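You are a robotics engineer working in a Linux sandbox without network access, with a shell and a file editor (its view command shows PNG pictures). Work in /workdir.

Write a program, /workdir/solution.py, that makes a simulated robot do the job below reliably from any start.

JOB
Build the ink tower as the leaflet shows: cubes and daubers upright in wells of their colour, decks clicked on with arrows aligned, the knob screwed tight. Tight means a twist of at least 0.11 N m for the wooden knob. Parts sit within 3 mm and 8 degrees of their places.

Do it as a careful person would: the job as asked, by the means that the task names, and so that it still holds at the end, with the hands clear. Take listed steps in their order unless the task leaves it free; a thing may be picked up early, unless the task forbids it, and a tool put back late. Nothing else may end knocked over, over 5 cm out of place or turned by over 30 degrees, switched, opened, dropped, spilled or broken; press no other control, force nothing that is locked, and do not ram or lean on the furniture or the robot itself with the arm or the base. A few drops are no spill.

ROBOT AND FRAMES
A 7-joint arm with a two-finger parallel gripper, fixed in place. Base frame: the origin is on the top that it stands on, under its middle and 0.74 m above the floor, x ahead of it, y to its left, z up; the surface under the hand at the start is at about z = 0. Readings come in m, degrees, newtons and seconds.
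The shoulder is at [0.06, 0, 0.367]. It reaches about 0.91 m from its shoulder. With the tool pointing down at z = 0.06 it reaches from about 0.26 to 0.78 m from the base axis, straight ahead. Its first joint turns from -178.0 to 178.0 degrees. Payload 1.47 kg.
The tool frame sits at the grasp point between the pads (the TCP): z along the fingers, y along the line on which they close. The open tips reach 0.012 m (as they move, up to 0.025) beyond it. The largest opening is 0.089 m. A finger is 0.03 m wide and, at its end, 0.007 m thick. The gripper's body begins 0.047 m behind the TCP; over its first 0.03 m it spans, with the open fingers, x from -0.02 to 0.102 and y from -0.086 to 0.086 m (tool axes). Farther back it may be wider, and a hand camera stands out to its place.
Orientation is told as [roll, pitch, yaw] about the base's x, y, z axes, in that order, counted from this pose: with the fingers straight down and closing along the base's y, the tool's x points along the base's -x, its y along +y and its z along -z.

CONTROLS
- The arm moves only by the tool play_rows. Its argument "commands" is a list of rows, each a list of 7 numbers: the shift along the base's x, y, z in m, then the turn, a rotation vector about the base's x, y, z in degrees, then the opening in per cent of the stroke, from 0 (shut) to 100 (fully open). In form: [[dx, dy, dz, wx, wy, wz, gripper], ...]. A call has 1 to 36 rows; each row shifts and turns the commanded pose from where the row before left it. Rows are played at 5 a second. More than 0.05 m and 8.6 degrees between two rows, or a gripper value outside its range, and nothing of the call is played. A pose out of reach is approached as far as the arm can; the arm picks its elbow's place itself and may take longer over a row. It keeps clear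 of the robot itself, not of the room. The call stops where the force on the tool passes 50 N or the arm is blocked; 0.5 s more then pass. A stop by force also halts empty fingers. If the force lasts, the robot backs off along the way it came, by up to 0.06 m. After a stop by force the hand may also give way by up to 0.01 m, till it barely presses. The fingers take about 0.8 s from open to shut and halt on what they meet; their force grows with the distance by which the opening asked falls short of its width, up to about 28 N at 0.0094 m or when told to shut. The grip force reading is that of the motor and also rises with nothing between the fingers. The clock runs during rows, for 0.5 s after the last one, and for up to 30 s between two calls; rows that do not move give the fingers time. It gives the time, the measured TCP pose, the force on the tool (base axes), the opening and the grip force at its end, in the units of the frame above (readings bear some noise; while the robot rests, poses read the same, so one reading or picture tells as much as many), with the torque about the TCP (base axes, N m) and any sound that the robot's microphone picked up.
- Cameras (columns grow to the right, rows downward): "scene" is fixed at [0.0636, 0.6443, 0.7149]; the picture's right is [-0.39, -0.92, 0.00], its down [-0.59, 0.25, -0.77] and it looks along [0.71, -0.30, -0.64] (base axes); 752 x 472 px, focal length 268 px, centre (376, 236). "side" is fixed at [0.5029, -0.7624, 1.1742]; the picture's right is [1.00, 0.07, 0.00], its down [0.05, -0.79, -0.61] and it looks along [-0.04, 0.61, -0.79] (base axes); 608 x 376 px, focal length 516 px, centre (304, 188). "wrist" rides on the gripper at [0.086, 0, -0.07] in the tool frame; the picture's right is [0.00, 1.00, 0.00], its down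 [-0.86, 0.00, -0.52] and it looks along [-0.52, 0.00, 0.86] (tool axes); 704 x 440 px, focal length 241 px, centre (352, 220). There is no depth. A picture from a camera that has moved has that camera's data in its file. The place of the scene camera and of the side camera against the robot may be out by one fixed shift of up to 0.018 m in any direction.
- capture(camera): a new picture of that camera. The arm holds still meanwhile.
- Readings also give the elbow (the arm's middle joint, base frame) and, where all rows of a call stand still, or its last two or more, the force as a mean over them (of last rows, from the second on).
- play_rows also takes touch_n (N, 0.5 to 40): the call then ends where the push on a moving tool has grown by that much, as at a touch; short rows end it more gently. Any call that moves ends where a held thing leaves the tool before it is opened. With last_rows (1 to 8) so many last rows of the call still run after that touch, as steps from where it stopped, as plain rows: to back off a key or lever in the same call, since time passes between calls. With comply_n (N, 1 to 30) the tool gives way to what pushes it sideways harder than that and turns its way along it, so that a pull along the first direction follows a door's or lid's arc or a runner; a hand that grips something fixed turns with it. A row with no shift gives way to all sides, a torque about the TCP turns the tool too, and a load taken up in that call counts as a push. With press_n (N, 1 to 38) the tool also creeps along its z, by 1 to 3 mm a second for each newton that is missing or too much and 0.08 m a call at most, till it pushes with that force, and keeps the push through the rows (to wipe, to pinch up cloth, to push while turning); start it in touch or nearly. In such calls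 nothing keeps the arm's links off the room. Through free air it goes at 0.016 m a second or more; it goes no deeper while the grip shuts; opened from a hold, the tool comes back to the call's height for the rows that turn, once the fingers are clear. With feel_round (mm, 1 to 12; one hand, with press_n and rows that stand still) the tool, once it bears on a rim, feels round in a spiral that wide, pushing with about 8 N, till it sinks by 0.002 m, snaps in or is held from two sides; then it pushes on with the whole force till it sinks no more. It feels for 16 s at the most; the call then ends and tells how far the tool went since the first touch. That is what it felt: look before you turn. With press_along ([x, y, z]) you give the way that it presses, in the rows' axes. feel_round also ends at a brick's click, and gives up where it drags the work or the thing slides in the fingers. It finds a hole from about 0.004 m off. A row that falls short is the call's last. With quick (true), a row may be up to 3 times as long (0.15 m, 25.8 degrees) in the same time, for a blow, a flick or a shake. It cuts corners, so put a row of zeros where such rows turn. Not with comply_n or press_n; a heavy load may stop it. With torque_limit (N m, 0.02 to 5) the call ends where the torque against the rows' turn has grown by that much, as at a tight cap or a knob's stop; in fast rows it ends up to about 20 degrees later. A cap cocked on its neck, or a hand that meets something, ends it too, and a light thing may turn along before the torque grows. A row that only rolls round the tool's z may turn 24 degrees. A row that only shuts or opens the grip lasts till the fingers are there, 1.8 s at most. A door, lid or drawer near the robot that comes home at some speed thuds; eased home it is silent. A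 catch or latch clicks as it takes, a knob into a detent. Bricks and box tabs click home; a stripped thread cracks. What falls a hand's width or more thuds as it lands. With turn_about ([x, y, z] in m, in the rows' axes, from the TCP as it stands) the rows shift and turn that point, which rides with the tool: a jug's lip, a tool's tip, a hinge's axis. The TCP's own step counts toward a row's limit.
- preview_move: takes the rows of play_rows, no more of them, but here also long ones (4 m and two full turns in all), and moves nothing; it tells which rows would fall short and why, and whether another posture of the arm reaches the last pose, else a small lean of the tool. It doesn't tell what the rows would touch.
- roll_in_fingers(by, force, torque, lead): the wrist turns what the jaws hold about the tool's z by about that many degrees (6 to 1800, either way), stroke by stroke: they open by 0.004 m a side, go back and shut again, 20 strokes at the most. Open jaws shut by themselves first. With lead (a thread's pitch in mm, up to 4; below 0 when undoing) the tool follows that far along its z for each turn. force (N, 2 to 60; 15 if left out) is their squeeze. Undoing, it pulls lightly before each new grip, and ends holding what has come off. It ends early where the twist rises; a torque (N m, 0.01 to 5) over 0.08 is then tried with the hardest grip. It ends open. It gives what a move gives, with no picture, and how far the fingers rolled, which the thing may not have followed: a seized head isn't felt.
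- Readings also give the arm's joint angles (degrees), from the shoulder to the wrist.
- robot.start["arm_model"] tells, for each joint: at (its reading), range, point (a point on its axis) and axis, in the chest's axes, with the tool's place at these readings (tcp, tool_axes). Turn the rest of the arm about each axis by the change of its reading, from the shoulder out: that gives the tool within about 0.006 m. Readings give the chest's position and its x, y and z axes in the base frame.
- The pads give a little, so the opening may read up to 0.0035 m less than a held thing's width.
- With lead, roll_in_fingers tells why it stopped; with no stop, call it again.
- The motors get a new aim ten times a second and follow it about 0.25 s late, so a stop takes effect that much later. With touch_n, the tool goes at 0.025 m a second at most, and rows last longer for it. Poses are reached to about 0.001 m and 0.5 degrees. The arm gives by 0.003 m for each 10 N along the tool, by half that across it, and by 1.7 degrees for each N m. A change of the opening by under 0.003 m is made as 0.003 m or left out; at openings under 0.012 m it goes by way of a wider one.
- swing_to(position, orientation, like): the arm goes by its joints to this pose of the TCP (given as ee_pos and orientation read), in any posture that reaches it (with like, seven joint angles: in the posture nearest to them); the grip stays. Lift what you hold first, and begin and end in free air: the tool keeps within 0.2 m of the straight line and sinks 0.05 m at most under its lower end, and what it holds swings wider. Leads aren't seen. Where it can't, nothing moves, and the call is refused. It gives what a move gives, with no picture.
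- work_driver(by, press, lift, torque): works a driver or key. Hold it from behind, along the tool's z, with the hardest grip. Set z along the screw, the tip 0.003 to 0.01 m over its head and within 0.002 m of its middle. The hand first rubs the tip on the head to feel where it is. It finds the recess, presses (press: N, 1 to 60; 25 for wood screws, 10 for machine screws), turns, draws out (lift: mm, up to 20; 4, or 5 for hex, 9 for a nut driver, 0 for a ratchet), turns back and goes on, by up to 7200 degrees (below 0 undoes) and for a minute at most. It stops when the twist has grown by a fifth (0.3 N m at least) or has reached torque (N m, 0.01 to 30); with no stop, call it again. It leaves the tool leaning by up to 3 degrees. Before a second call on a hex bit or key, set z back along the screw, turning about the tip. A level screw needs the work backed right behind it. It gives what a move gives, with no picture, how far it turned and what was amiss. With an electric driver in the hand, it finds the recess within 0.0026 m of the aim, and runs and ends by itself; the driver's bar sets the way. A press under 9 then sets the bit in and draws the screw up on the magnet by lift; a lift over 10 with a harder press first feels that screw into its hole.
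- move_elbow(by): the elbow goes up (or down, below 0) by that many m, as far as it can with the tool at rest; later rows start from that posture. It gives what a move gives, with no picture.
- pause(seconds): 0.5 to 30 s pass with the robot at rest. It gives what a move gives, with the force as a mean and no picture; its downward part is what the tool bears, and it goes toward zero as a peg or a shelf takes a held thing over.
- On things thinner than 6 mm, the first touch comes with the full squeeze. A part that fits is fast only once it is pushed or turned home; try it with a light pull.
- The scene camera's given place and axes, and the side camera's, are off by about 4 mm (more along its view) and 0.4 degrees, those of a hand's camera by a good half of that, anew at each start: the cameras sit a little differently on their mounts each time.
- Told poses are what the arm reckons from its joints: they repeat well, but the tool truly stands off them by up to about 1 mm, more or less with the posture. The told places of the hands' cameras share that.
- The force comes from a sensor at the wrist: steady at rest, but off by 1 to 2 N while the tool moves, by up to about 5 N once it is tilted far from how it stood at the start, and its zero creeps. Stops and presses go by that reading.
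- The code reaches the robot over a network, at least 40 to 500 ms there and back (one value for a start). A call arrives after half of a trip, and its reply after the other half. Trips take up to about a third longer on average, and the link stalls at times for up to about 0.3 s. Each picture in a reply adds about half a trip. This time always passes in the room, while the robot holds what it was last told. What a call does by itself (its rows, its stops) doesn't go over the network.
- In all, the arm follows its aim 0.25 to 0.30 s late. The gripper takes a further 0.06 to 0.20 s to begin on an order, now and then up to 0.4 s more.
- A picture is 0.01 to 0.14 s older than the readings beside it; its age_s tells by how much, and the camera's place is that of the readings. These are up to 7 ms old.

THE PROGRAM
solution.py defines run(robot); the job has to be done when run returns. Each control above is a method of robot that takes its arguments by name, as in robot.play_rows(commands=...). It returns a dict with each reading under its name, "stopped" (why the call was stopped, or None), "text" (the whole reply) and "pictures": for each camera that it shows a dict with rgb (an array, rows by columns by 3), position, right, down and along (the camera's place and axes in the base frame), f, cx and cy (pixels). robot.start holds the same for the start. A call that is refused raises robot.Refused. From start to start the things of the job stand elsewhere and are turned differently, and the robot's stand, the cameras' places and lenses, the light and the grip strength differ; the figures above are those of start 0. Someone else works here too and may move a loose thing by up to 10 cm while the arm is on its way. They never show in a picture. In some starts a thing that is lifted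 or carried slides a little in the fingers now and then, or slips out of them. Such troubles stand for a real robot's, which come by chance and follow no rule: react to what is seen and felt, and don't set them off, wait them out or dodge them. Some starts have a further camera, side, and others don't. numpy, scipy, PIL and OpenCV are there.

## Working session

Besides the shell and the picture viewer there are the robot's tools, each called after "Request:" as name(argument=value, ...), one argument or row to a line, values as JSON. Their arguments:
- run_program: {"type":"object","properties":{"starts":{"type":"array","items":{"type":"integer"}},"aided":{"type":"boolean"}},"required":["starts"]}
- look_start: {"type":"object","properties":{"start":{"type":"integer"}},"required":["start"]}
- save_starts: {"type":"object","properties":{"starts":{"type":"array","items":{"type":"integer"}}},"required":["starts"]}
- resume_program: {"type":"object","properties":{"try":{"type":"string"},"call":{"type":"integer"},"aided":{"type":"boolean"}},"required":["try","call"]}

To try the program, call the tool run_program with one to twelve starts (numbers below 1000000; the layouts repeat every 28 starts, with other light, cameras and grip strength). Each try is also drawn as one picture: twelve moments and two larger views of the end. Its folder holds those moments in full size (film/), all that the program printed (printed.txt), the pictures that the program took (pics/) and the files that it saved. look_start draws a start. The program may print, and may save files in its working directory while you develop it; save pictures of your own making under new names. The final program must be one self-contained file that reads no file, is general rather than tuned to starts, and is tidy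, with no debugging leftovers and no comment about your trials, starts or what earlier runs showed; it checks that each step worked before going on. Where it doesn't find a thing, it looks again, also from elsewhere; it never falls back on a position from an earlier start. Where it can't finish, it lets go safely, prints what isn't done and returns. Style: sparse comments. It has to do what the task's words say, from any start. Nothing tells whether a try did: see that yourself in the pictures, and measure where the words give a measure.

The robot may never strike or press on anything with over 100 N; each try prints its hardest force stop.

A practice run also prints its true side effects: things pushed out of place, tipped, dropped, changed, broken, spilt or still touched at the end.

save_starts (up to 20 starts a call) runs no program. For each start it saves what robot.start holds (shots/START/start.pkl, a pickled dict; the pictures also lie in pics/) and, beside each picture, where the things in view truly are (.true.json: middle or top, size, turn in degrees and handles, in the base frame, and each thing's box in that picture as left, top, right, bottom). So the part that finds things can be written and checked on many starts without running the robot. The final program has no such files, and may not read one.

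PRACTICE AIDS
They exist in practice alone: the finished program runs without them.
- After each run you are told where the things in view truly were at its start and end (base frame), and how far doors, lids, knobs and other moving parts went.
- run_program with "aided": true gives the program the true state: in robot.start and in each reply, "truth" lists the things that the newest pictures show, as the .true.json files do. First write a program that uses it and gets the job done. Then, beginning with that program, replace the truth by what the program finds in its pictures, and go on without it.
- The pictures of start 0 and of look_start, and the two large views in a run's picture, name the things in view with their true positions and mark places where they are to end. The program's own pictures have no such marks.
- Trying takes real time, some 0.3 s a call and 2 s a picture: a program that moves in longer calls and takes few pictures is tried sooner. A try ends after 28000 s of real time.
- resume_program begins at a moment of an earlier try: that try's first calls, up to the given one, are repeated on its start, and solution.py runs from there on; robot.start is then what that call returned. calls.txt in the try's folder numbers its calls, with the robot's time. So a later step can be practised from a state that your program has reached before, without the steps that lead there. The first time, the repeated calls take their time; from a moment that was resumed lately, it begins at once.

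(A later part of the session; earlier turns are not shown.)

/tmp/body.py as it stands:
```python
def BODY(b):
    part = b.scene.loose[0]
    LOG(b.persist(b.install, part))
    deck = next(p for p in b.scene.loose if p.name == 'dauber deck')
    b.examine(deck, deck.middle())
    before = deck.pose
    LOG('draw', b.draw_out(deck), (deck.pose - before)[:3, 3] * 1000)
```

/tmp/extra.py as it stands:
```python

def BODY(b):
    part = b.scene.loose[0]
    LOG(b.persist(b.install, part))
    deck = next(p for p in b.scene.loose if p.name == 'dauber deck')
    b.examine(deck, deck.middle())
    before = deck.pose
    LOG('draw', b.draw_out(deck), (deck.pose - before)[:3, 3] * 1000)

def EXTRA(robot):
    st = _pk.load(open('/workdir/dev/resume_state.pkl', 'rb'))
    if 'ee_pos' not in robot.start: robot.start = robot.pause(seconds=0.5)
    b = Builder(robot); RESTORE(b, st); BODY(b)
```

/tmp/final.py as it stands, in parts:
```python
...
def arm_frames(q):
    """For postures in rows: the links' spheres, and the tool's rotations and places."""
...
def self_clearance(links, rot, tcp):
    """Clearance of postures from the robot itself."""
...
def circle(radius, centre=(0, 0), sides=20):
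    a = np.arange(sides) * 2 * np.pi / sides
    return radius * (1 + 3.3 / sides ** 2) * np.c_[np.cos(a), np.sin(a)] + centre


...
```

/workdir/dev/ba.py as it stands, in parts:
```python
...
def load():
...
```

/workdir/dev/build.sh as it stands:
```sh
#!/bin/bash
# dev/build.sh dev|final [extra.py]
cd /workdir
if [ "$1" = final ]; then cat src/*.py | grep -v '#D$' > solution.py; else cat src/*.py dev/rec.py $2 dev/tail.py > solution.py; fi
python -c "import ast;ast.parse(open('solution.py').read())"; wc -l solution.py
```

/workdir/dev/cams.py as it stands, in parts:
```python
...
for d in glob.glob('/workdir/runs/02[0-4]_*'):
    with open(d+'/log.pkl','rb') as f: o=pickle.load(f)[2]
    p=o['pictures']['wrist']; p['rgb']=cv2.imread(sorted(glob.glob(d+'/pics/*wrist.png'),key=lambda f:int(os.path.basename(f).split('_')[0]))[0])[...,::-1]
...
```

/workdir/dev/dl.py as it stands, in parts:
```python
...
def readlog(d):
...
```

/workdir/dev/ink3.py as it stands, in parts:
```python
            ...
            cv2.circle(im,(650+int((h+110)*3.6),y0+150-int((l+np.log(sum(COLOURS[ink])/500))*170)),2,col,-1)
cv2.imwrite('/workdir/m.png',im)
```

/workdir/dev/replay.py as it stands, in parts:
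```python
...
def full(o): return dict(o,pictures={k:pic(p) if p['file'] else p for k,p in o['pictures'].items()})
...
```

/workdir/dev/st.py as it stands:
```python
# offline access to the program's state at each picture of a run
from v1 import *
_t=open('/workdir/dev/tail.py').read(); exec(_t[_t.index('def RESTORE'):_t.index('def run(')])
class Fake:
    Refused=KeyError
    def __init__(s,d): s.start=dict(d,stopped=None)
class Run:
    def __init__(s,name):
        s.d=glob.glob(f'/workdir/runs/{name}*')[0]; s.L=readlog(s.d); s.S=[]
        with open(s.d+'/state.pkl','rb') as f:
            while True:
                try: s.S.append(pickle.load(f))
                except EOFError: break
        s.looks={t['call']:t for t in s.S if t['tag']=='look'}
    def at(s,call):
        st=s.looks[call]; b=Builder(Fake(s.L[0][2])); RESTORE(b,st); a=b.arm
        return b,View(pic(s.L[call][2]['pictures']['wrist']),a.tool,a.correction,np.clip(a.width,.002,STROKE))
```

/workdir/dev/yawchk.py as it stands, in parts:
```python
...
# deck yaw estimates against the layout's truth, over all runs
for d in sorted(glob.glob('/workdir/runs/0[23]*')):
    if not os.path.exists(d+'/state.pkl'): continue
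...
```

```bash
cd /workdir && cat dev/rec.py dev/tail.py dev/resume.sh; head -c 1500 runs/036_start352/calls.txt; grep -n -i "refus" runs/036_start352/calls.txt | head -5 | cut -c1-400
```

```text
class Recorder:
    def __init__(self, robot):
        self._r, self.Refused, self.start, self.log = robot, robot.Refused, robot.start, []
        self._keep('start', {}, robot.start)

    def _keep(self, name, kw, out):
        import pickle
        o = out
        if isinstance(out, dict):
            o = dict(out)
            o['pictures'] = {k: {a: (b if a != 'rgb' else None) for a, b in p.items()} for k, p in out.get('pictures', {}).items()}
        self.log.append((name, kw, o))
        with open('log.pkl', 'ab') as f:
            pickle.dump((name, kw, o), f)

    def __getattr__(self, name):
        def call(**kw):
            try:
                out = getattr(self._r, name)(**kw)
            except self.Refused as e:
                self._keep(name, kw, 'REFUSED ' + str(e))
                raise
            self._keep(name, kw, out)
            return out
        return call


import time as _time, traceback as _tb, pickle as _pk, os as _os
np.set_printoptions(precision=2, suppress=True, linewidth=250)
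_F = []
def LOG(*a):
    if not _F: _F.append(open('my.txt', 'w'))
    print(*a, file=_F[0], flush=True)
_run = run
_R, _B = [], []
def NCALL(): return len(_R[0].log) - 1
def SNAP(tag):
    b = _B[0]; sc, arm = b.scene, b.arm
    st = dict(tag=tag, call=NCALL(), corr=arm.correction, held=arm.held and arm.held.name, grasp=arm.grasp, aim=arm.aim, opening=arm.opening,
              table=sc.table, tumbled=[p.name for p in sc.loose if p.tumbled], placed=b.placed and b.placed.name, offsets=list(arm.offsets), tool=arm.tool, width=arm.width, q=arm.q, poses={p.name: (p.pose, p.last_seen) for p in [sc.tower] + sc.loose}, back=[t for _, t in sc.backdrop],
              own={k: v for k, v in vars(b).items() if k not in ('scene', 'planner', 'arm') and isinstance(v, (np.ndarray, float, int, type(None)))})
    with open('state.pkl', 'ab') as f: _pk.dump(st, f)
_init, _look, _install = Builder.__init__, Arm.look, Builder.install
def _i(self, robot): _B.append(self); _init(self, robot)
def _l(self):
    v = _look(self); SNAP('look'); return v
def _in(self, part): SNAP('install'); return _install(self, part)
Builder.__init__, Arm.look, Builder.install = _i, _l, _in
def RESTORE(b, st):
    sc, arm = b.scene, b.arm
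    for p in list(sc.loose):
        if p.name not in st['poses']: sc.build_in(p)
    for p in [sc.tower] + sc.loose:
        p.pose, p.last_seen = st['poses'][p.name]
        if p.name == st['held']: arm.held = p
    sc.backdrop = [(backdrop_model(), t) for t in st['back']]
    arm.correction, arm.grasp, arm.aim, arm.opening, arm.tool, arm.width, arm.q = (st[k] for k in ('corr', 'grasp', 'aim', 'opening', 'tool', 'width', 'q'))
    arm.offsets = st.get('offsets', [])
    vars(b).update(st['own']); sc.table = st['own'].get('table', st.get('table'))
    for p in sc.loose: p.tumbled = p.name in st.get('tumbled', ())
    b.placed = next((p for p in sc.loose if p.name == st.get('placed')), None)
def run(robot):
    _R.append(Recorder(robot)); t0 = _time.time()
    try: (globals().get('EXTRA') or _run)(_R[0])
    except SystemExit: pass
    except Exception: LOG(_tb.format_exc()); print(_tb.format_exc()[-300:])
    LOG('END real %.0f cpu %.0f calls %d' % (_time.time() - t0, _time.process_time(), NCALL()))
#!/bin/bash
# dev/resume.sh RUN CALL [body.py] : dev build that restores the state saved at that call and goes on (default: assemble)
cd /workdir
python - "$@" <<'P'
import sys,glob,pickle
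d=glob.glob(f'/workdir/runs/{sys.argv[1]}*')[0]; S=[]
with open(d+'/state.pkl','rb') as f:
    while True:
        try: S.append(pickle.load(f))
        except EOFError: break
st=[s for s in S if s['call']==int(sys.argv[2])][-1]; pickle.dump(st,open('/workdir/dev/resume_state.pkl','wb')); print(d,st['tag'],st['held'],len(st['poses']))
body=open(sys.argv[3]).read() if len(sys.argv)>3 else 'def BODY(b): b.assemble(); print([p.name for p in b.scene.loose])\n'
open('/tmp/extra.py','w').write('\n'+body+'''
def EXTRA(robot):
    st = _pk.load(open('/workdir/dev/resume_state.pkl', 'rb'))
    if 'ee_pos' not in robot.start: robot.start = robot.pause(seconds=0.5)
    b = Builder(robot); RESTORE(b, st); BODY(b)
''')
P
dev/build.sh dev /tmp/extra.py
1 2.3 s play_rows
2 3.4 s swing_to
3 3.5 s capture
4 6.3 s swing_to
5 6.5 s capture
6 9.3 s swing_to
7 9.5 s capture
8 12.3 s swing_to
9 12.4 s capture
10 38.9 s swing_to
11 39.0 s capture
12 42.2 s swing_to
13 42.3 s capture
14 45.5 s swing_to
15 45.7 s capture
16 48.8 s swing_to
17 48.9 s capture
18 54.4 s play_rows
19 57.3 s swing_to
20 57.4 s capture
21 59.1 s play_rows
22 59.2 s preview_move
23 62.8 s play_rows
24 64.1 s play_rows
25 64.3 s capture
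26 66.8 s play_rows
27 68.7 s play_rows
28 71.6 s swing_to
29 71.8 s capture
30 73.8 s play_rows
31 76.9 s play_rows
32 77.1 s capture
33 79.1 s play_rows
34 80.4 s play_rows
35 82.5 s play_rows
36 83.7 s play_rows
37 85.6 s play_rows
38 85.8 s capture
39 88.3 s swing_to
40 89.6 s play_rows
41 89.8 s capture
42 91.5 s play_rows
43 91.7 s preview_move
44 95.3 s play_rows
45 96.6 s play_rows
46 96.8 s capture
47 99.2 s play_rows
48 101.1 s play_rows
49 103.0 s swing_to
50 103.2 s capture
51 105.3 s play_rows
52 108.4 s play_rows
53 108.6 s capture
54 112.4 s play_rows
55 113.7 s play_rows
56 115.6 s play_rows
57 115.8 s capture
58 118.5 s swing_to
59 120.0 s play_rows
60 120.2 s capture
61 122.1 s play_rows
62 122.3 s preview_move
63 125.8 s play_rows
64 127.1 s play_rows
65 127.3 s capture
66 129.8 s play_rows
67 131.7 s play_rows
68 136.2 s swing_to
69 136.4 s capture
70 138.8 s play_rows
71 141.9 s play_rows
72 142.1 s capture
73 144.2 s play_rows
74 145.5 s play_rows
75 147.5 s play_rows
76 148.6 s play_rows
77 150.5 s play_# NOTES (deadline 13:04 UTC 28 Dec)
```

```bash
cd /workdir/dev && export OMP_NUM_THREADS=1 OPENBLAS_NUM_THREADS=1 && cat > y1.py <<'E'
from st import *
R=Run('036_start352')
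for k in list(range(255,275))+list(range(358,370)):
    e=R.L[k]; print(k,e[0],str(e[1])[:100], (e[2].get('text','')[:300].replace('\n',' | ') if isinstance(e[2],dict) else str(e[2])[:400]))
E
python y1.py
```

```text
255 preview_move {'commands': [[0.0, 0.0, -0.017999999999999995, 0.0, 0.0, 0.0, 35.82230033746976], [0.0, 0.0, -0.017 every row is in reach
256 play_rows {'commands': [[0.0, 0.0, -0.005999999999999998, 0.0, 0.0, 0.0, 35.82230033746976], [0.0, 0.0, -0.005 time: 470.8 | ee_pos: [0.3843, -0.5257, 0.038] | orientation: [0.0, -0.1, 0.1] | ft_force: [0.4, 0.4, 0.4] | wrist_torque: [-0.07, 0.06, 0.02] | width: 0.032 | finger_force: 0.0 | joint angles: [-55.6, 52.9, -3.3, 88.0, 4.3, 39.1, 119.0] | elbow: [0.207, -0.221, 0.5019] | joints allow a turn about the tool's z of: [8
257 play_rows {'commands': [[0.0, 0.0, 0.0, 0.0, 0.0, 0.0, 0.0]]} time: 472.1 | ee_pos: [0.3842, -0.5257, 0.0381] | orientation: [0.0, -0.1, 0.1] | ft_force: [0.2, 0.5, 0.3] | mean force: [0.24, 0.37, 0.3] | wrist_torque: [-0.07, 0.04, 0.02] | width: 0.018 | finger_force: 28.1 | joint angles: [-55.6, 52.9, -3.3, 88.1, 4.3, 39.0, 119.0] | elbow: [0.207, -0.221, 0.5019] | joints allow 
258 capture {'camera': 'wrist'} taken
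259 play_rows {'commands': [[0.0, 0.0, 0.0014999999999999996, 0.0, 0.0, 0.0, 0.0], [0.0, 0.0, 0.001499999999999999 time: 474.7 | ee_pos: [0.3846, -0.5253, 0.0498] | orientation: [-0.1, -0.1, 0.1] | ft_force: [0.1, 0.6, 0.4] | wrist_torque: [-0.1, 0.01, 0.01] | width: 0.018 | finger_force: 27.5 | joint angles: [-56.5, 51.4, -2.2, 88.6, 2.8, 40.0, 119.9] | elbow: [0.2031, -0.2189, 0.509] | joints allow a turn about the tool's z of:
260 play_rows {'commands': [[0.0, 0.0, 0.0195, 0.0, 0.0, 0.0, 0.0], [0.0, 0.0, 0.0195, 0.0, 0.0, 0.0, 0.0], [0.0,  time: 476.6 | ee_pos: [0.3845, -0.5259, 0.1286] | orientation: [-0.1, -0.1, 0.1] | ft_force: [0.2, 0.6, 0.2] | mean force: [-0.04, 0.6, 0.43] | wrist_torque: [-0.1, 0.05, 0.02] | width: 0.018 | finger_force: 28.3 | joint angles: [-55.5, 42.4, -3.5, 89.9, 3.3, 47.7, 119.6] | elbow: [0.191, -0.1969, 0.548] | joints allow
261 swing_to {'position': [0.18552223510543225, -0.20267648123809934, 0.22563970212247383], 'orientation': [4.554 REFUSED it found no way there; nothing moved
262 swing_to {'position': [0.2458830607500895, -0.28117889667537344, 0.2590752356592064], 'orientation': [-2.1199 time: 479.6 | ee_pos: [0.2459, -0.2808, 0.259] | orientation: [-2.2, -0.9, 95.9] | ft_force: [0.3, 0.4, 0.2] | wrist_torque: [-0.07, 0.05, 0.01] | width: 0.018 | finger_force: 28.1 | joint angles: [-59.9, -20.9, 2.1, 149.6, 4.0, 51.2, 23.6] | elbow: [0.0338, 0.0493, 0.66] | chest position: [0.0001, -0.0001, 0.3671] | c
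263 swing_to {'position': [0.18552223510543225, -0.20267648123809934, 0.22563970212247383], 'orientation': [4.554 REFUSED it found no way there; nothing moved
264 swing_to {'position': [0.20124767639687238, -0.22027069605250515, 0.2374861752110027], 'orientation': [-0.783 time: 481.1 | ee_pos: [0.201, -0.22, 0.2369] | orientation: [-0.6, 0.0, 119.4] | ft_force: [0.2, 0.4, -0.1] | wrist_torque: [-0.07, 0.03, 0.01] | width: 0.018 | finger_force: 27.6 | joint angles: [-61.2, -36.7, 3.8, 164.6, 3.5, 52.0, 0.2] | elbow: [-0.0011, 0.1181, 0.6329] | chest position: [0.0001, -0.0001, 0.3671] | 
265 swing_to {'position': [0.18552223510543225, -0.20267648123809934, 0.22563970212247383], 'orientation': [4.554 REFUSED it found no way there; nothing moved
266 swing_to {'position': [0.18954072409611386, -0.2068109480905141, 0.228712798145262], 'orientation': [-0.14472 time: 482.3 | ee_pos: [0.1895, -0.2065, 0.2287] | orientation: [-0.2, 0.3, 125.1] | ft_force: [0.1, 0.4, 0.0] | wrist_torque: [-0.07, -0.01, 0.02] | width: 0.018 | finger_force: 27.6 | joint angles: [-62.5, -41.0, 5.0, 168.4, 4.4, 52.3, -6.5] | elbow: [-0.006, 0.1381, 0.623] | chest position: [0.0001, -0.0001, 0.3671
267 swing_to {'position': [0.18552223510543225, -0.20267648123809934, 0.22563970212247383], 'orientation': [4.554 REFUSED it found no way there; nothing moved
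268 swing_to {'position': [0.18656274471030948, -0.20364129818776835, 0.2265324426065293], 'orientation': [-0.045 REFUSED it found no way there; nothing moved
269 swing_to {'position': [0.1869764893838547, -0.20402902491563202, 0.22688790431432304], 'orientation': [-0.063 REFUSED it found no way there; nothing moved
270 swing_to {'position': [0.1873888338817086, -0.20441778394582194, 0.22724242414692158], 'orientation': [-0.082 REFUSED it found no way there; nothing moved
271 swing_to {'position': [0.1877997815925067, -0.2048075777121463, 0.22759599691918656], 'orientation': [-0.1005 REFUSED it found no way there; nothing moved
272 swing_to {'position': [0.18820933591404995, -0.2051984085953302, 0.2279486174975266], 'orientation': [-0.1189 REFUSED it found no way there; nothing moved
273 swing_to {'position': [0.1886175002530649, -0.2055902789231768, 0.2283002808001707], 'orientation': [-0.13739 REFUSED it found no way there; nothing moved
274 swing_to {'position': [0.18902427802496663, -0.20598319097072948, 0.22865098179743823], 'orientation': [-0.15 time: 484.4 | ee_pos: [0.1885, -0.2061, 0.2288] | orientation: [-0.2, 0.3, 125.6] | ft_force: [0.1, 0.5, 0.0] | wrist_torque: [-0.08, 0.0, 0.02] | width: 0.018 | finger_force: 27.9 | joint angles: [-62.5, -41.2, 4.8, 168.6, 4.2, 52.4, -7.0] | elbow: [-0.007, 0.1379, 0.6219] | chest position: [0.0001, -0.0001, 0.3671]
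358 play_rows {'commands': [[0.0, 0.0, 0.024272951737316705, 0.0, 0.0, 0.0, 0.0], [0.0, 0.0, 0.024272951737316705, time: 552.5 | ee_pos: [0.1865, -0.2022, 0.2273] | orientation: [0.0, -0.1, 127.1] | ft_force: [-0.1, 0.3, 0.1] | mean force: [-0.2, 0.85, 0.38] | wrist_torque: [-0.07, 0.0, 0.01] | width: 0.018 | finger_force: 28.2 | joint angles: [-59.4, -41.8, 1.6, 169.1, 1.3, 52.8, -6.0] | elbow: [-0.018, 0.1351, 0.6199] | joints al
359 swing_to {'position': [0.18652257450453935, -0.2025563490469624, 0.2775284329894173], 'orientation': [1.27222 REFUSED it found no way there; nothing moved
360 swing_to {'position': [0.1862756735391735, -0.203923692365576, 0.2650965437892264], 'orientation': [0.0146663 REFUSED it found no way there; nothing moved
361 swing_to {'position': [0.18623189163831771, -0.20421735551494952, 0.26009473476752765], 'orientation': [0.020 REFUSED it found no way there; nothing moved
362 swing_to {'position': [0.1862160726985362, -0.20436523488914948, 0.2550828314247599], 'orientation': [0.02477 REFUSED it found no way there; nothing moved
363 swing_to {'position': [0.1862258665203088, -0.20436681321455452, 0.2500651465534343], 'orientation': [0.02834 REFUSED it found no way there; nothing moved
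364 swing_to {'position': [0.1862588937856353, -0.20422170838662757, 0.24504597050891352], 'orientation': [0.0304 REFUSED it found no way there; nothing moved
365 swing_to {'position': [0.18631275050481397, -0.20392967300933787, 0.24002956847593515], 'orientation': [0.030 REFUSED it found no way there; nothing moved
366 swing_to {'position': [0.18638501246206646, -0.20349059386757423, 0.23502017788797722], 'orientation': [0.028 REFUSED it found no way there; nothing moved
367 play_rows {'commands': [[-5.308707322930484e-05, 0.00011698680629609881, 0.02478708752259301, 0.02334216291259 time: 555.5 | ee_pos: [0.1867, -0.2026, 0.2305] | orientation: [0.0, -0.1, 127.1] | ft_force: [0.1, 0.2, 0.1] | wrist_torque: [-0.04, 0.02, 0.01] | width: 0.018 | finger_force: 27.8 | joint angles: [-59.3, -42.2, 1.6, 168.8, 1.3, 53.5, -6.0] | elbow: [-0.019, 0.1369, 0.619] | out of reach, approached as far as the ar
368 play_rows {'commands': [[-8.871274773032678e-05, 2.1825476518799736e-05, 0.023514216494708653, -0.016561020934 time: 556.4 | ee_pos: [0.1867, -0.2027, 0.2315] | orientation: [0.0, -0.1, 127.1] | ft_force: [0.1, 0.8, -0.1] | wrist_torque: [-0.12, 0.02, 0.02] | width: 0.018 | finger_force: 28.0 | joint angles: [-59.3, -42.3, 1.6, 168.6, 1.3, 53.8, -6.0] | elbow: [-0.0202, 0.137, 0.619] | out of reach, approached as far as the a
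369 swing_to {'position': [0.1871136866165813, -0.2025324888082911, 0.28175141464716424], 'orientation': [0.0, -0 REFUSED it found no way there; nothing moved
```

```bash
cd /workdir/dev && export OMP_NUM_THREADS=1 OPENBLAS_NUM_THREADS=1 && cat > y1.py <<'E'
from st import *
R=Run('036_start352')
print(R.L[367][2]['text'])
for q in ([-62.5,-41.2,4.8,168.6,4.2,52.4,-7],[-59.3,-42.3,1.6,168.6,1.3,53.8,-6],[-66,-47,8,163,6,64,-11],[-58,-35,0,143,0,72,-5]):
    fr=arm_frames(np.array([q],float)); print(q,self_clearance(*fr)); print((fr[0][0]*1000).round().tolist())
for k,p in R.L[0][2]['pictures'].items(): print(k,p['position'])
# all refusals and shortfalls in all logged runs
import collections
for d in sorted(glob.glob('/workdir/runs/0[23]*')):
    if not os.path.exists(d+'/log.pkl'): continue
    L=readlog(d); q=None; seen=0
    for k,e in enumerate(L):
        if isinstance(e[2],dict) and 'joint angles' in e[2]:
            q=e[2]['joint angles']
            if 'out of reach' in e[2].get('text','') and seen<2: seen+=1; print(d[-12:],k,'SHORT',np.round(q),e[2]['text'].split('out of reach')[1][:120].replace('\n',' '))
        elif isinstance(e[2],str) and e[0]=='swing_to' and seen<1:
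            seen+=1; print(d[-12:],k,'REF',np.round(q),np.round(e[1]['like']))
E
sed -i '1i import os' y1.py; python y1.py
```

```text
time: 555.5
ee_pos: [0.1867, -0.2026, 0.2305]
orientation: [0.0, -0.1, 127.1]
ft_force: [0.1, 0.2, 0.1]
wrist_torque: [-0.04, 0.02, 0.01]
width: 0.018
finger_force: 27.8
joint angles: [-59.3, -42.2, 1.6, 168.8, 1.3, 53.5, -6.0]
elbow: [-0.019, 0.1369, 0.619]
out of reach, approached as far as the arm can: row 1 (row 1: the arm would meet the robot's body; short by 0.022 m and 0.0 degrees)
joints allow a turn about the tool's z of: [0.0, -40.0]
chest position: [0.0001, -0.0001, 0.3671]
chest axes: [[1.0, 0.0, 0.0], [0.0, 1.0, 0.0], [0.0, 0.0, 1.0]]
[-62.5, -41.2, 4.8, 168.6, 4.2, 52.4, -7] [0.03]
[[36.0, 47.0, 427.0], [11.0, 93.0, 487.0], [-13.0, 140.0, 548.0], [-7.0, 138.0, 622.0], [43.0, 58.0, 647.0], [70.0, 9.0, 604.0], [96.0, -40.0, 562.0], [123.0, -88.0, 519.0], [151.0, -139.0, 475.0], [187.0, -206.0, 485.0], [187.0, -206.0, 420.0]]
[-59.3, -42.3, 1.6, 168.6, 1.3, 53.8, -6] [0.02]
[[33.0, 46.0, 426.0], [5.0, 93.0, 485.0], [-22.0, 139.0, 545.0], [-20.0, 137.0, 619.0], [31.0, 57.0, 646.0], [60.0, 9.0, 605.0], [89.0, -39.0, 563.0], [118.0, -88.0, 522.0], [148.0, -138.0, 479.0], [187.0, -203.0, 489.0], [187.0, -203.0, 424.0]]
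[-66, -47, 8, 163, 6, 64, -11] [0.03]
[[36.0, 53.0, 422.0], [12.0, 107.0, 476.0], [-11.0, 160.0, 531.0], [-6.0, 166.0, 605.0], [41.0, 92.0, 648.0], [69.0, 36.0, 617.0], [97.0, -21.0, 586.0], [126.0, -77.0, 555.0], [155.0, -135.0, 523.0], [189.0, -203.0, 533.0], [188.0, -203.0, 468.0]]
[-58, -35, 0, 143, 0, 72, -5] [0.04]
[[36.0, 39.0, 433.0], [11.0, 78.0, 498.0], [-13.0, 117.0, 564.0], [-6.0, 106.0, 637.0], [37.0, 37.0, 692.0], [72.0, -19.0, 671.0], [107.0, -76.0, 649.0], [142.0, -132.0, 627.0], [179.0, -190.0, 605.0], [219.0, -255.0, 615.0], [219.0, -255.0, 550.0]]
scene [ 0.05 -0.64  0.55]
wrist [ 0.23 -0.23  0.31]
side [-0.32 -1.05  1.03]
/020_start60 296 REF [-26.  -4.  -1. 172.   0.  12.   4.] [-68. -40.   0. 168.  -0.  51.   5.]
/021_start63 521 REF [ 31.  18.   1. 133. -27.  57. -24.] [ 34.  38.   0. 108. -21.  86. 166.]
/021_start68 82 REF [ 96.  -0.   1. 155.   0.  25. 126.] [114.  14.   0. 139. -34.  44. -37.]
022_start100 318 REF [-56.  42.  -3.  90.   3.  48. 120.] [-64. -42.   6. 169.   5.  53.  -9.]
022_start103 283 REF [-72. -32.  -4. 165.  -3.  47. -18.] [-72. -38.  -4. 160.  -2.  58. -19.]
022_start105 289 REF [-75. -31.  -3. 164.  -2.  46. -17.] [-75. -37.  -3. 159.  -2.  58. -17.]
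/024_start65 546 REF [-47.  -4.  -3. 163.  50.  33.  40.] [ -62.   49.   -0.   88.   23.   94. -161.]
/024_start68 80 REF [ 10. -21.   0. 165.   7.  49.  17.] [  73.   23.    0.  138.   62.   63. -159.]
/024_start68 1132 SHORT [   9.  -10.   55.  170.   25.  -17. -169.] , approached as far as the arm can: row 1 (row 1: the arm would meet the robot's body; short by 0.021 m and 5.0 degrees)
/024_start70 559 REF [-25.  -3.  -2. 166.  73.  42.  26.] [ -31.   32.    0.  116.   22.   79. -165.]
/024_start73 68 REF [  25.   27.  -79.  152. -127.  -34.  119.] [-60.   3.   0. 150.  -0.  27. 126.]
029_start200 301 REF [-24.  -5.  -2. 172.  -1.  12.   5.] [-69. -40.   0. 168.  -0.  51.   5.]
029_start212 274 REF [ -59.   42.    1.   90.   -1.   48. -148.] [-64. -42.   6. 169.   5.  53. -40.]
029_start274 420 SHORT [-57. -43.  80. 148.  54.  55. 175.] , approached as far as the arm can: row 1 chest position: [-0.0001, -0.0002, 0.367] chest axes: [[1.0, 0.0, 0.0], [0.0, 
029_start274 429 SHORT [ -77. -116.   71.  144.   91.  122.  175.] , approached as far as the arm can: row 1 (row 1: joint 2, 7 at its end (1 is at the shoulder); short by 0.002 m and 3.0
031_start292 366 REF [ 15. -27.   0. 162.  -0.  46. -26.] [110.  13.   8. 147.  -6.  20.  33.]
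031_start296 250 REF [-55.  42.  -4.  90.   4.  48. 120.] [-63. -42.   6. 169.   5.  52.  -9.]
031_start297 54 REF [-46.  10.  -1. 132.  19.  50.  38.] [-101.   47.   -0.   92.   38.   85. -151.]
031_start299 275 REF [-73. -32.  -3. 165.  -3.  47. -20.] [-73. -38.  -3. 159.  -2.  59. -20.]
031_start301 285 REF [-75. -30.  -4. 164.  -3.  46. -17.] [ -73.  -40.    0.  176.    0.   43. -133.]
032_start312 217 REF [ -16.   21.   57.  151.  132.  -25. -118.] [ -8. -29.  48. 173.  40.  34. -21.]
036_start348 314 REF [ 15. -27.   0. 162.   0.  45. -26.] [110.  13.   9. 147.  -6.  20.  34.]
036_start352 261 REF [-56.  42.  -4.  90.   3.  48. 120.] [-64. -42.   6. 169.   5.  52.  -9.]
036_start352 367 SHORT [-59. -42.   2. 169.   1.  54.  -6.] , approached as far as the arm can: row 1 (row 1: the arm would meet the robot's body; short by 0.022 m and 0.0 degrees)
036_start368 361 REF [-27.  -4.   1. 172.   1.  13.   3.] [-69. -40.   0. 168.  -0.  51.   4.]
```

View /workdir/runs/036_start352/film.png

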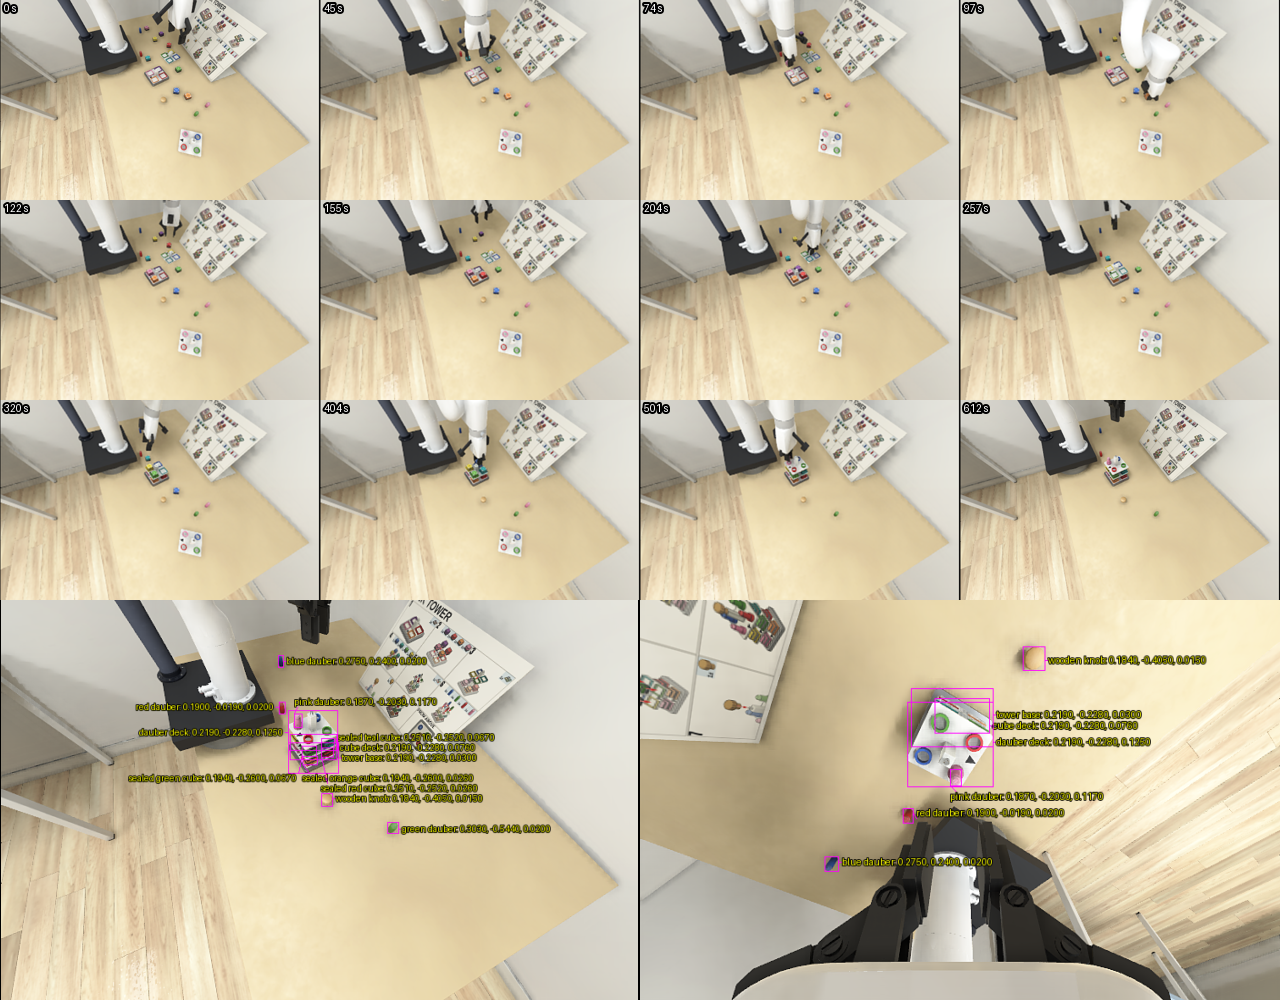

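```bash
cd /workdir/dev && export OMP_NUM_THREADS=1 OPENBLAS_NUM_THREADS=1 && cat > y2.py <<'E'
import os
from st import *
ok=[];ref=[]
for d in sorted(glob.glob('/workdir/runs/0[123]*')):
    if not os.path.exists(d+'/log.pkl'): continue
    L=readlog(d); q=None
    for k,e in enumerate(L):
        if isinstance(e[2],dict) and 'joint angles' in e[2]:
            q=e[2]['joint angles']; ok.append(q)
        elif isinstance(e[2],str) and e[0]=='swing_to' and 'like' in e[1] and q is not None:
            if abs(np.array(q)-e[1]['like']).max()<40: ref.append(e[1]['like'])
ok=np.array(ok);ref=np.array(ref); np.savez('/tmp/post.npz',ok=ok,ref=ref)
eo=arm_frames(ok)[0][:,3]; er=arm_frames(ref)[0][:,3]
im=np.full((700,700,3),255,np.uint8)
def P(p): return int(350+p[0]*1400),int(450-p[1]*1400)
for x in np.arange(-.25,.25,.05):
    cv2.line(im,P((x,-1)),P((x,1)),(220,220,220)); cv2.putText(im,'%.2f'%x,P((x,-.17)),0,.4,(0,0,0))
for y in np.arange(-.15,.35,.05):
    cv2.line(im,P((-1,y)),P((1,y)),(220,220,220)); cv2.putText(im,'%.2f'%y,P((-.25,y)),0,.4,(0,0,0))
for p in eo: cv2.circle(im,P(p),1,(200,100,0),-1)
for p in er: cv2.circle(im,P(p),2,(0,0,255),-1)
cv2.circle(im,P((-.14,.15)),int(.035*1400),(0,0,0))
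cv2.imwrite('/workdir/m.png',im); print(len(ok),len(ref))
E
python y2.py
```

```text
34608 485
```

View /workdir/m.png

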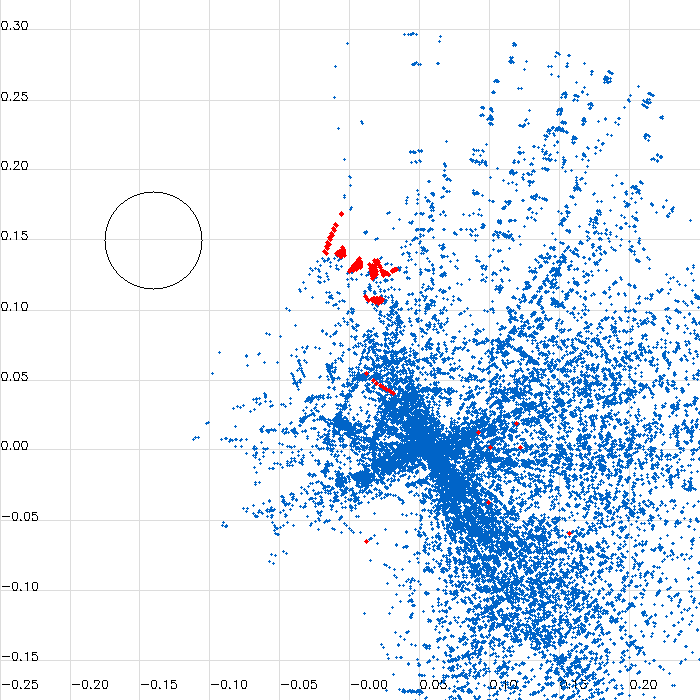

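```bash
cd /workdir/dev && export OMP_NUM_THREADS=1 OPENBLAS_NUM_THREADS=1 && cat > y3.py <<'E'
import os
from st import *
D=np.load('/tmp/post.npz'); ok,ref=D['ok'],D['ref']
ok=ok[(ok[:,1]<-28)&(ok[:,0]<-35)&(abs(ok[:,2])<25)]; ref=ref[(ref[:,1]<-28)&(ref[:,0]<-35)]
def tab(a,name):
    print(name)
    seen=set()
    for q in a[np.lexsort((a[:,1],np.round(a[:,0]+a[:,2],-1)))]:
        key=(round((q[0]+q[2]*.75)/6),round(q[1]/3),round(q[3]/6))
        if key in seen: continue
        seen.add(key); fr=arm_frames(q[None]); print(np.round(q).astype(int).tolist(),(fr[0][0,3]*1000).round().astype(int).tolist(),'%.3f'%self_clearance(*fr)[0])
tab(ref,'REF'); 
ok=ok[arm_frames(ok)[0][:,3,1]>0.115]; tab(ok,'OK')
# pictures that show the mast best
import pickle
best=[]
for s in range(32):
    st=pickle.load(open(f'/workdir/shots/{s}/start.pkl','rb'))
    for k,p in st['pictures'].items():
        if k=='wrist': continue
        d=np.array([-.05,.15,.7])-p['position']; z=d@p['along']; u=p['cx']+p['f']*d@p['right']/z; v=p['cy']+p['f']*d@p['down']/z
        h,w=p['rgb'].shape[:2]
        if z>0 and 30<u<w-30 and 10<v<h: best.append((s,k,int(u),int(v)))
print(best)
E
python y3.py
```

```text
REF
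[-72, -38, -4, 160, -2, 58, -19] [14, 132, 630] 0.050
[-73, -38, -3, 159, -2, 59, -20] [16, 132, 630] 0.052
[-73, -37, -3, 160, -2, 58, -20] [17, 130, 631] 0.053
[-72, -37, -4, 161, -3, 57, -19] [15, 128, 632] 0.052
[-75, -37, -3, 159, -2, 58, -17] [24, 128, 633] 0.060
[-73, -37, -2, 172, -2, 44, -94] [19, 126, 634] 0.056
[-69, -40, 0, 168, 0, 51, 4] [7, 137, 626] 0.043
[-73, -39, -1, 175, -1, 43, -122] [18, 136, 629] 0.049
[-66, -48, 8, 162, 6, 65, -11] [-6, 169, 603] 0.030
[-65, -46, 6, 164, 5, 62, -10] [-10, 161, 607] 0.025
[-64, -45, 6, 165, 5, 60, -9] [-11, 157, 610] 0.024
[-61, -43, 3, 168, 3, 56, -7] [-16, 144, 616] 0.019
OK
[-89, -34, 1, 164, 1, 50, 122] [60, 118, 640] 0.097
[-81, -38, 5, 160, 4, 58, -24] [42, 140, 629] 0.078
[-91, -37, 16, 143, 10, 73, 172] [77, 136, 631] 0.110
[-79, -37, 0, 159, 0, 58, -66] [35, 131, 633] 0.071
[-72, -36, -3, 161, -3, 55, -20] [18, 123, 635] 0.055
[-73, -36, -3, 172, -2, 44, -87] [19, 123, 635] 0.056
[-76, -36, -2, 160, -2, 56, -18] [28, 125, 635] 0.065
[-74, -35, -1, 171, -1, 44, -81] [25, 122, 636] 0.063
[-57, -40, -13, 168, -11, 52, 13] [-33, 119, 623] 0.006
[-79, -40, 11, 168, 9, 52, -3] [41, 149, 624] 0.076
[-79, -40, 8, 176, 8, 43, -138] [40, 145, 626] 0.044
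[-64, -37, -2, 168, -2, 49, 6] [-2, 122, 632] 0.036
[-82, -36, 10, 156, 7, 59, -33] [50, 129, 635] 0.087
[-69, -35, -2, 143, -1, 72, -37] [14, 118, 636] 0.052
[-80, -46, 22, 163, 18, 63, 100] [48, 179, 605] 0.081
[-58, -42, 0, 170, 0, 52, -5] [-23, 135, 619] 0.013
[-62, -41, 3, 153, 2, 68, -7] [-11, 137, 622] 0.025
[-58, -40, 1, 170, 0, 50, -5] [-17, 126, 625] 0.021
[-58, -39, 0, 171, 0, 48, -5] [-16, 124, 627] 0.021
[-76, -39, 20, 157, 14, 61, 136] [43, 147, 625] 0.074
[-63, -37, 6, 164, 5, 52, -47] [5, 122, 633] 0.043
[-65, -37, 10, 158, 7, 59, 113] [12, 125, 633] 0.049
[-58, -40, 11, 160, 8, 59, 89] [-10, 129, 626] 0.027
[(15, 'scene', 81, 62), (17, 'scene', 665, 10)]
```

```bash
cd /workdir/dev && cat > y4.py <<'E'
from st import *
import pickle
ims=[]
for s in (15,17):
    p=pickle.load(open(f'/workdir/shots/{s}/start.pkl','rb'))['pictures']['scene']; print(p['position'],p['rgb'].shape)
    ims.append(cv2.resize(p['rgb'][...,::-1],(752,472)))
cv2.imwrite('/workdir/m.png',np.vstack(ims))
E
python y4.py
```

```text
[ 0.4  -0.48  0.72] (472, 752, 3)
[0.4  0.49 0.72] (472, 752, 3)
```

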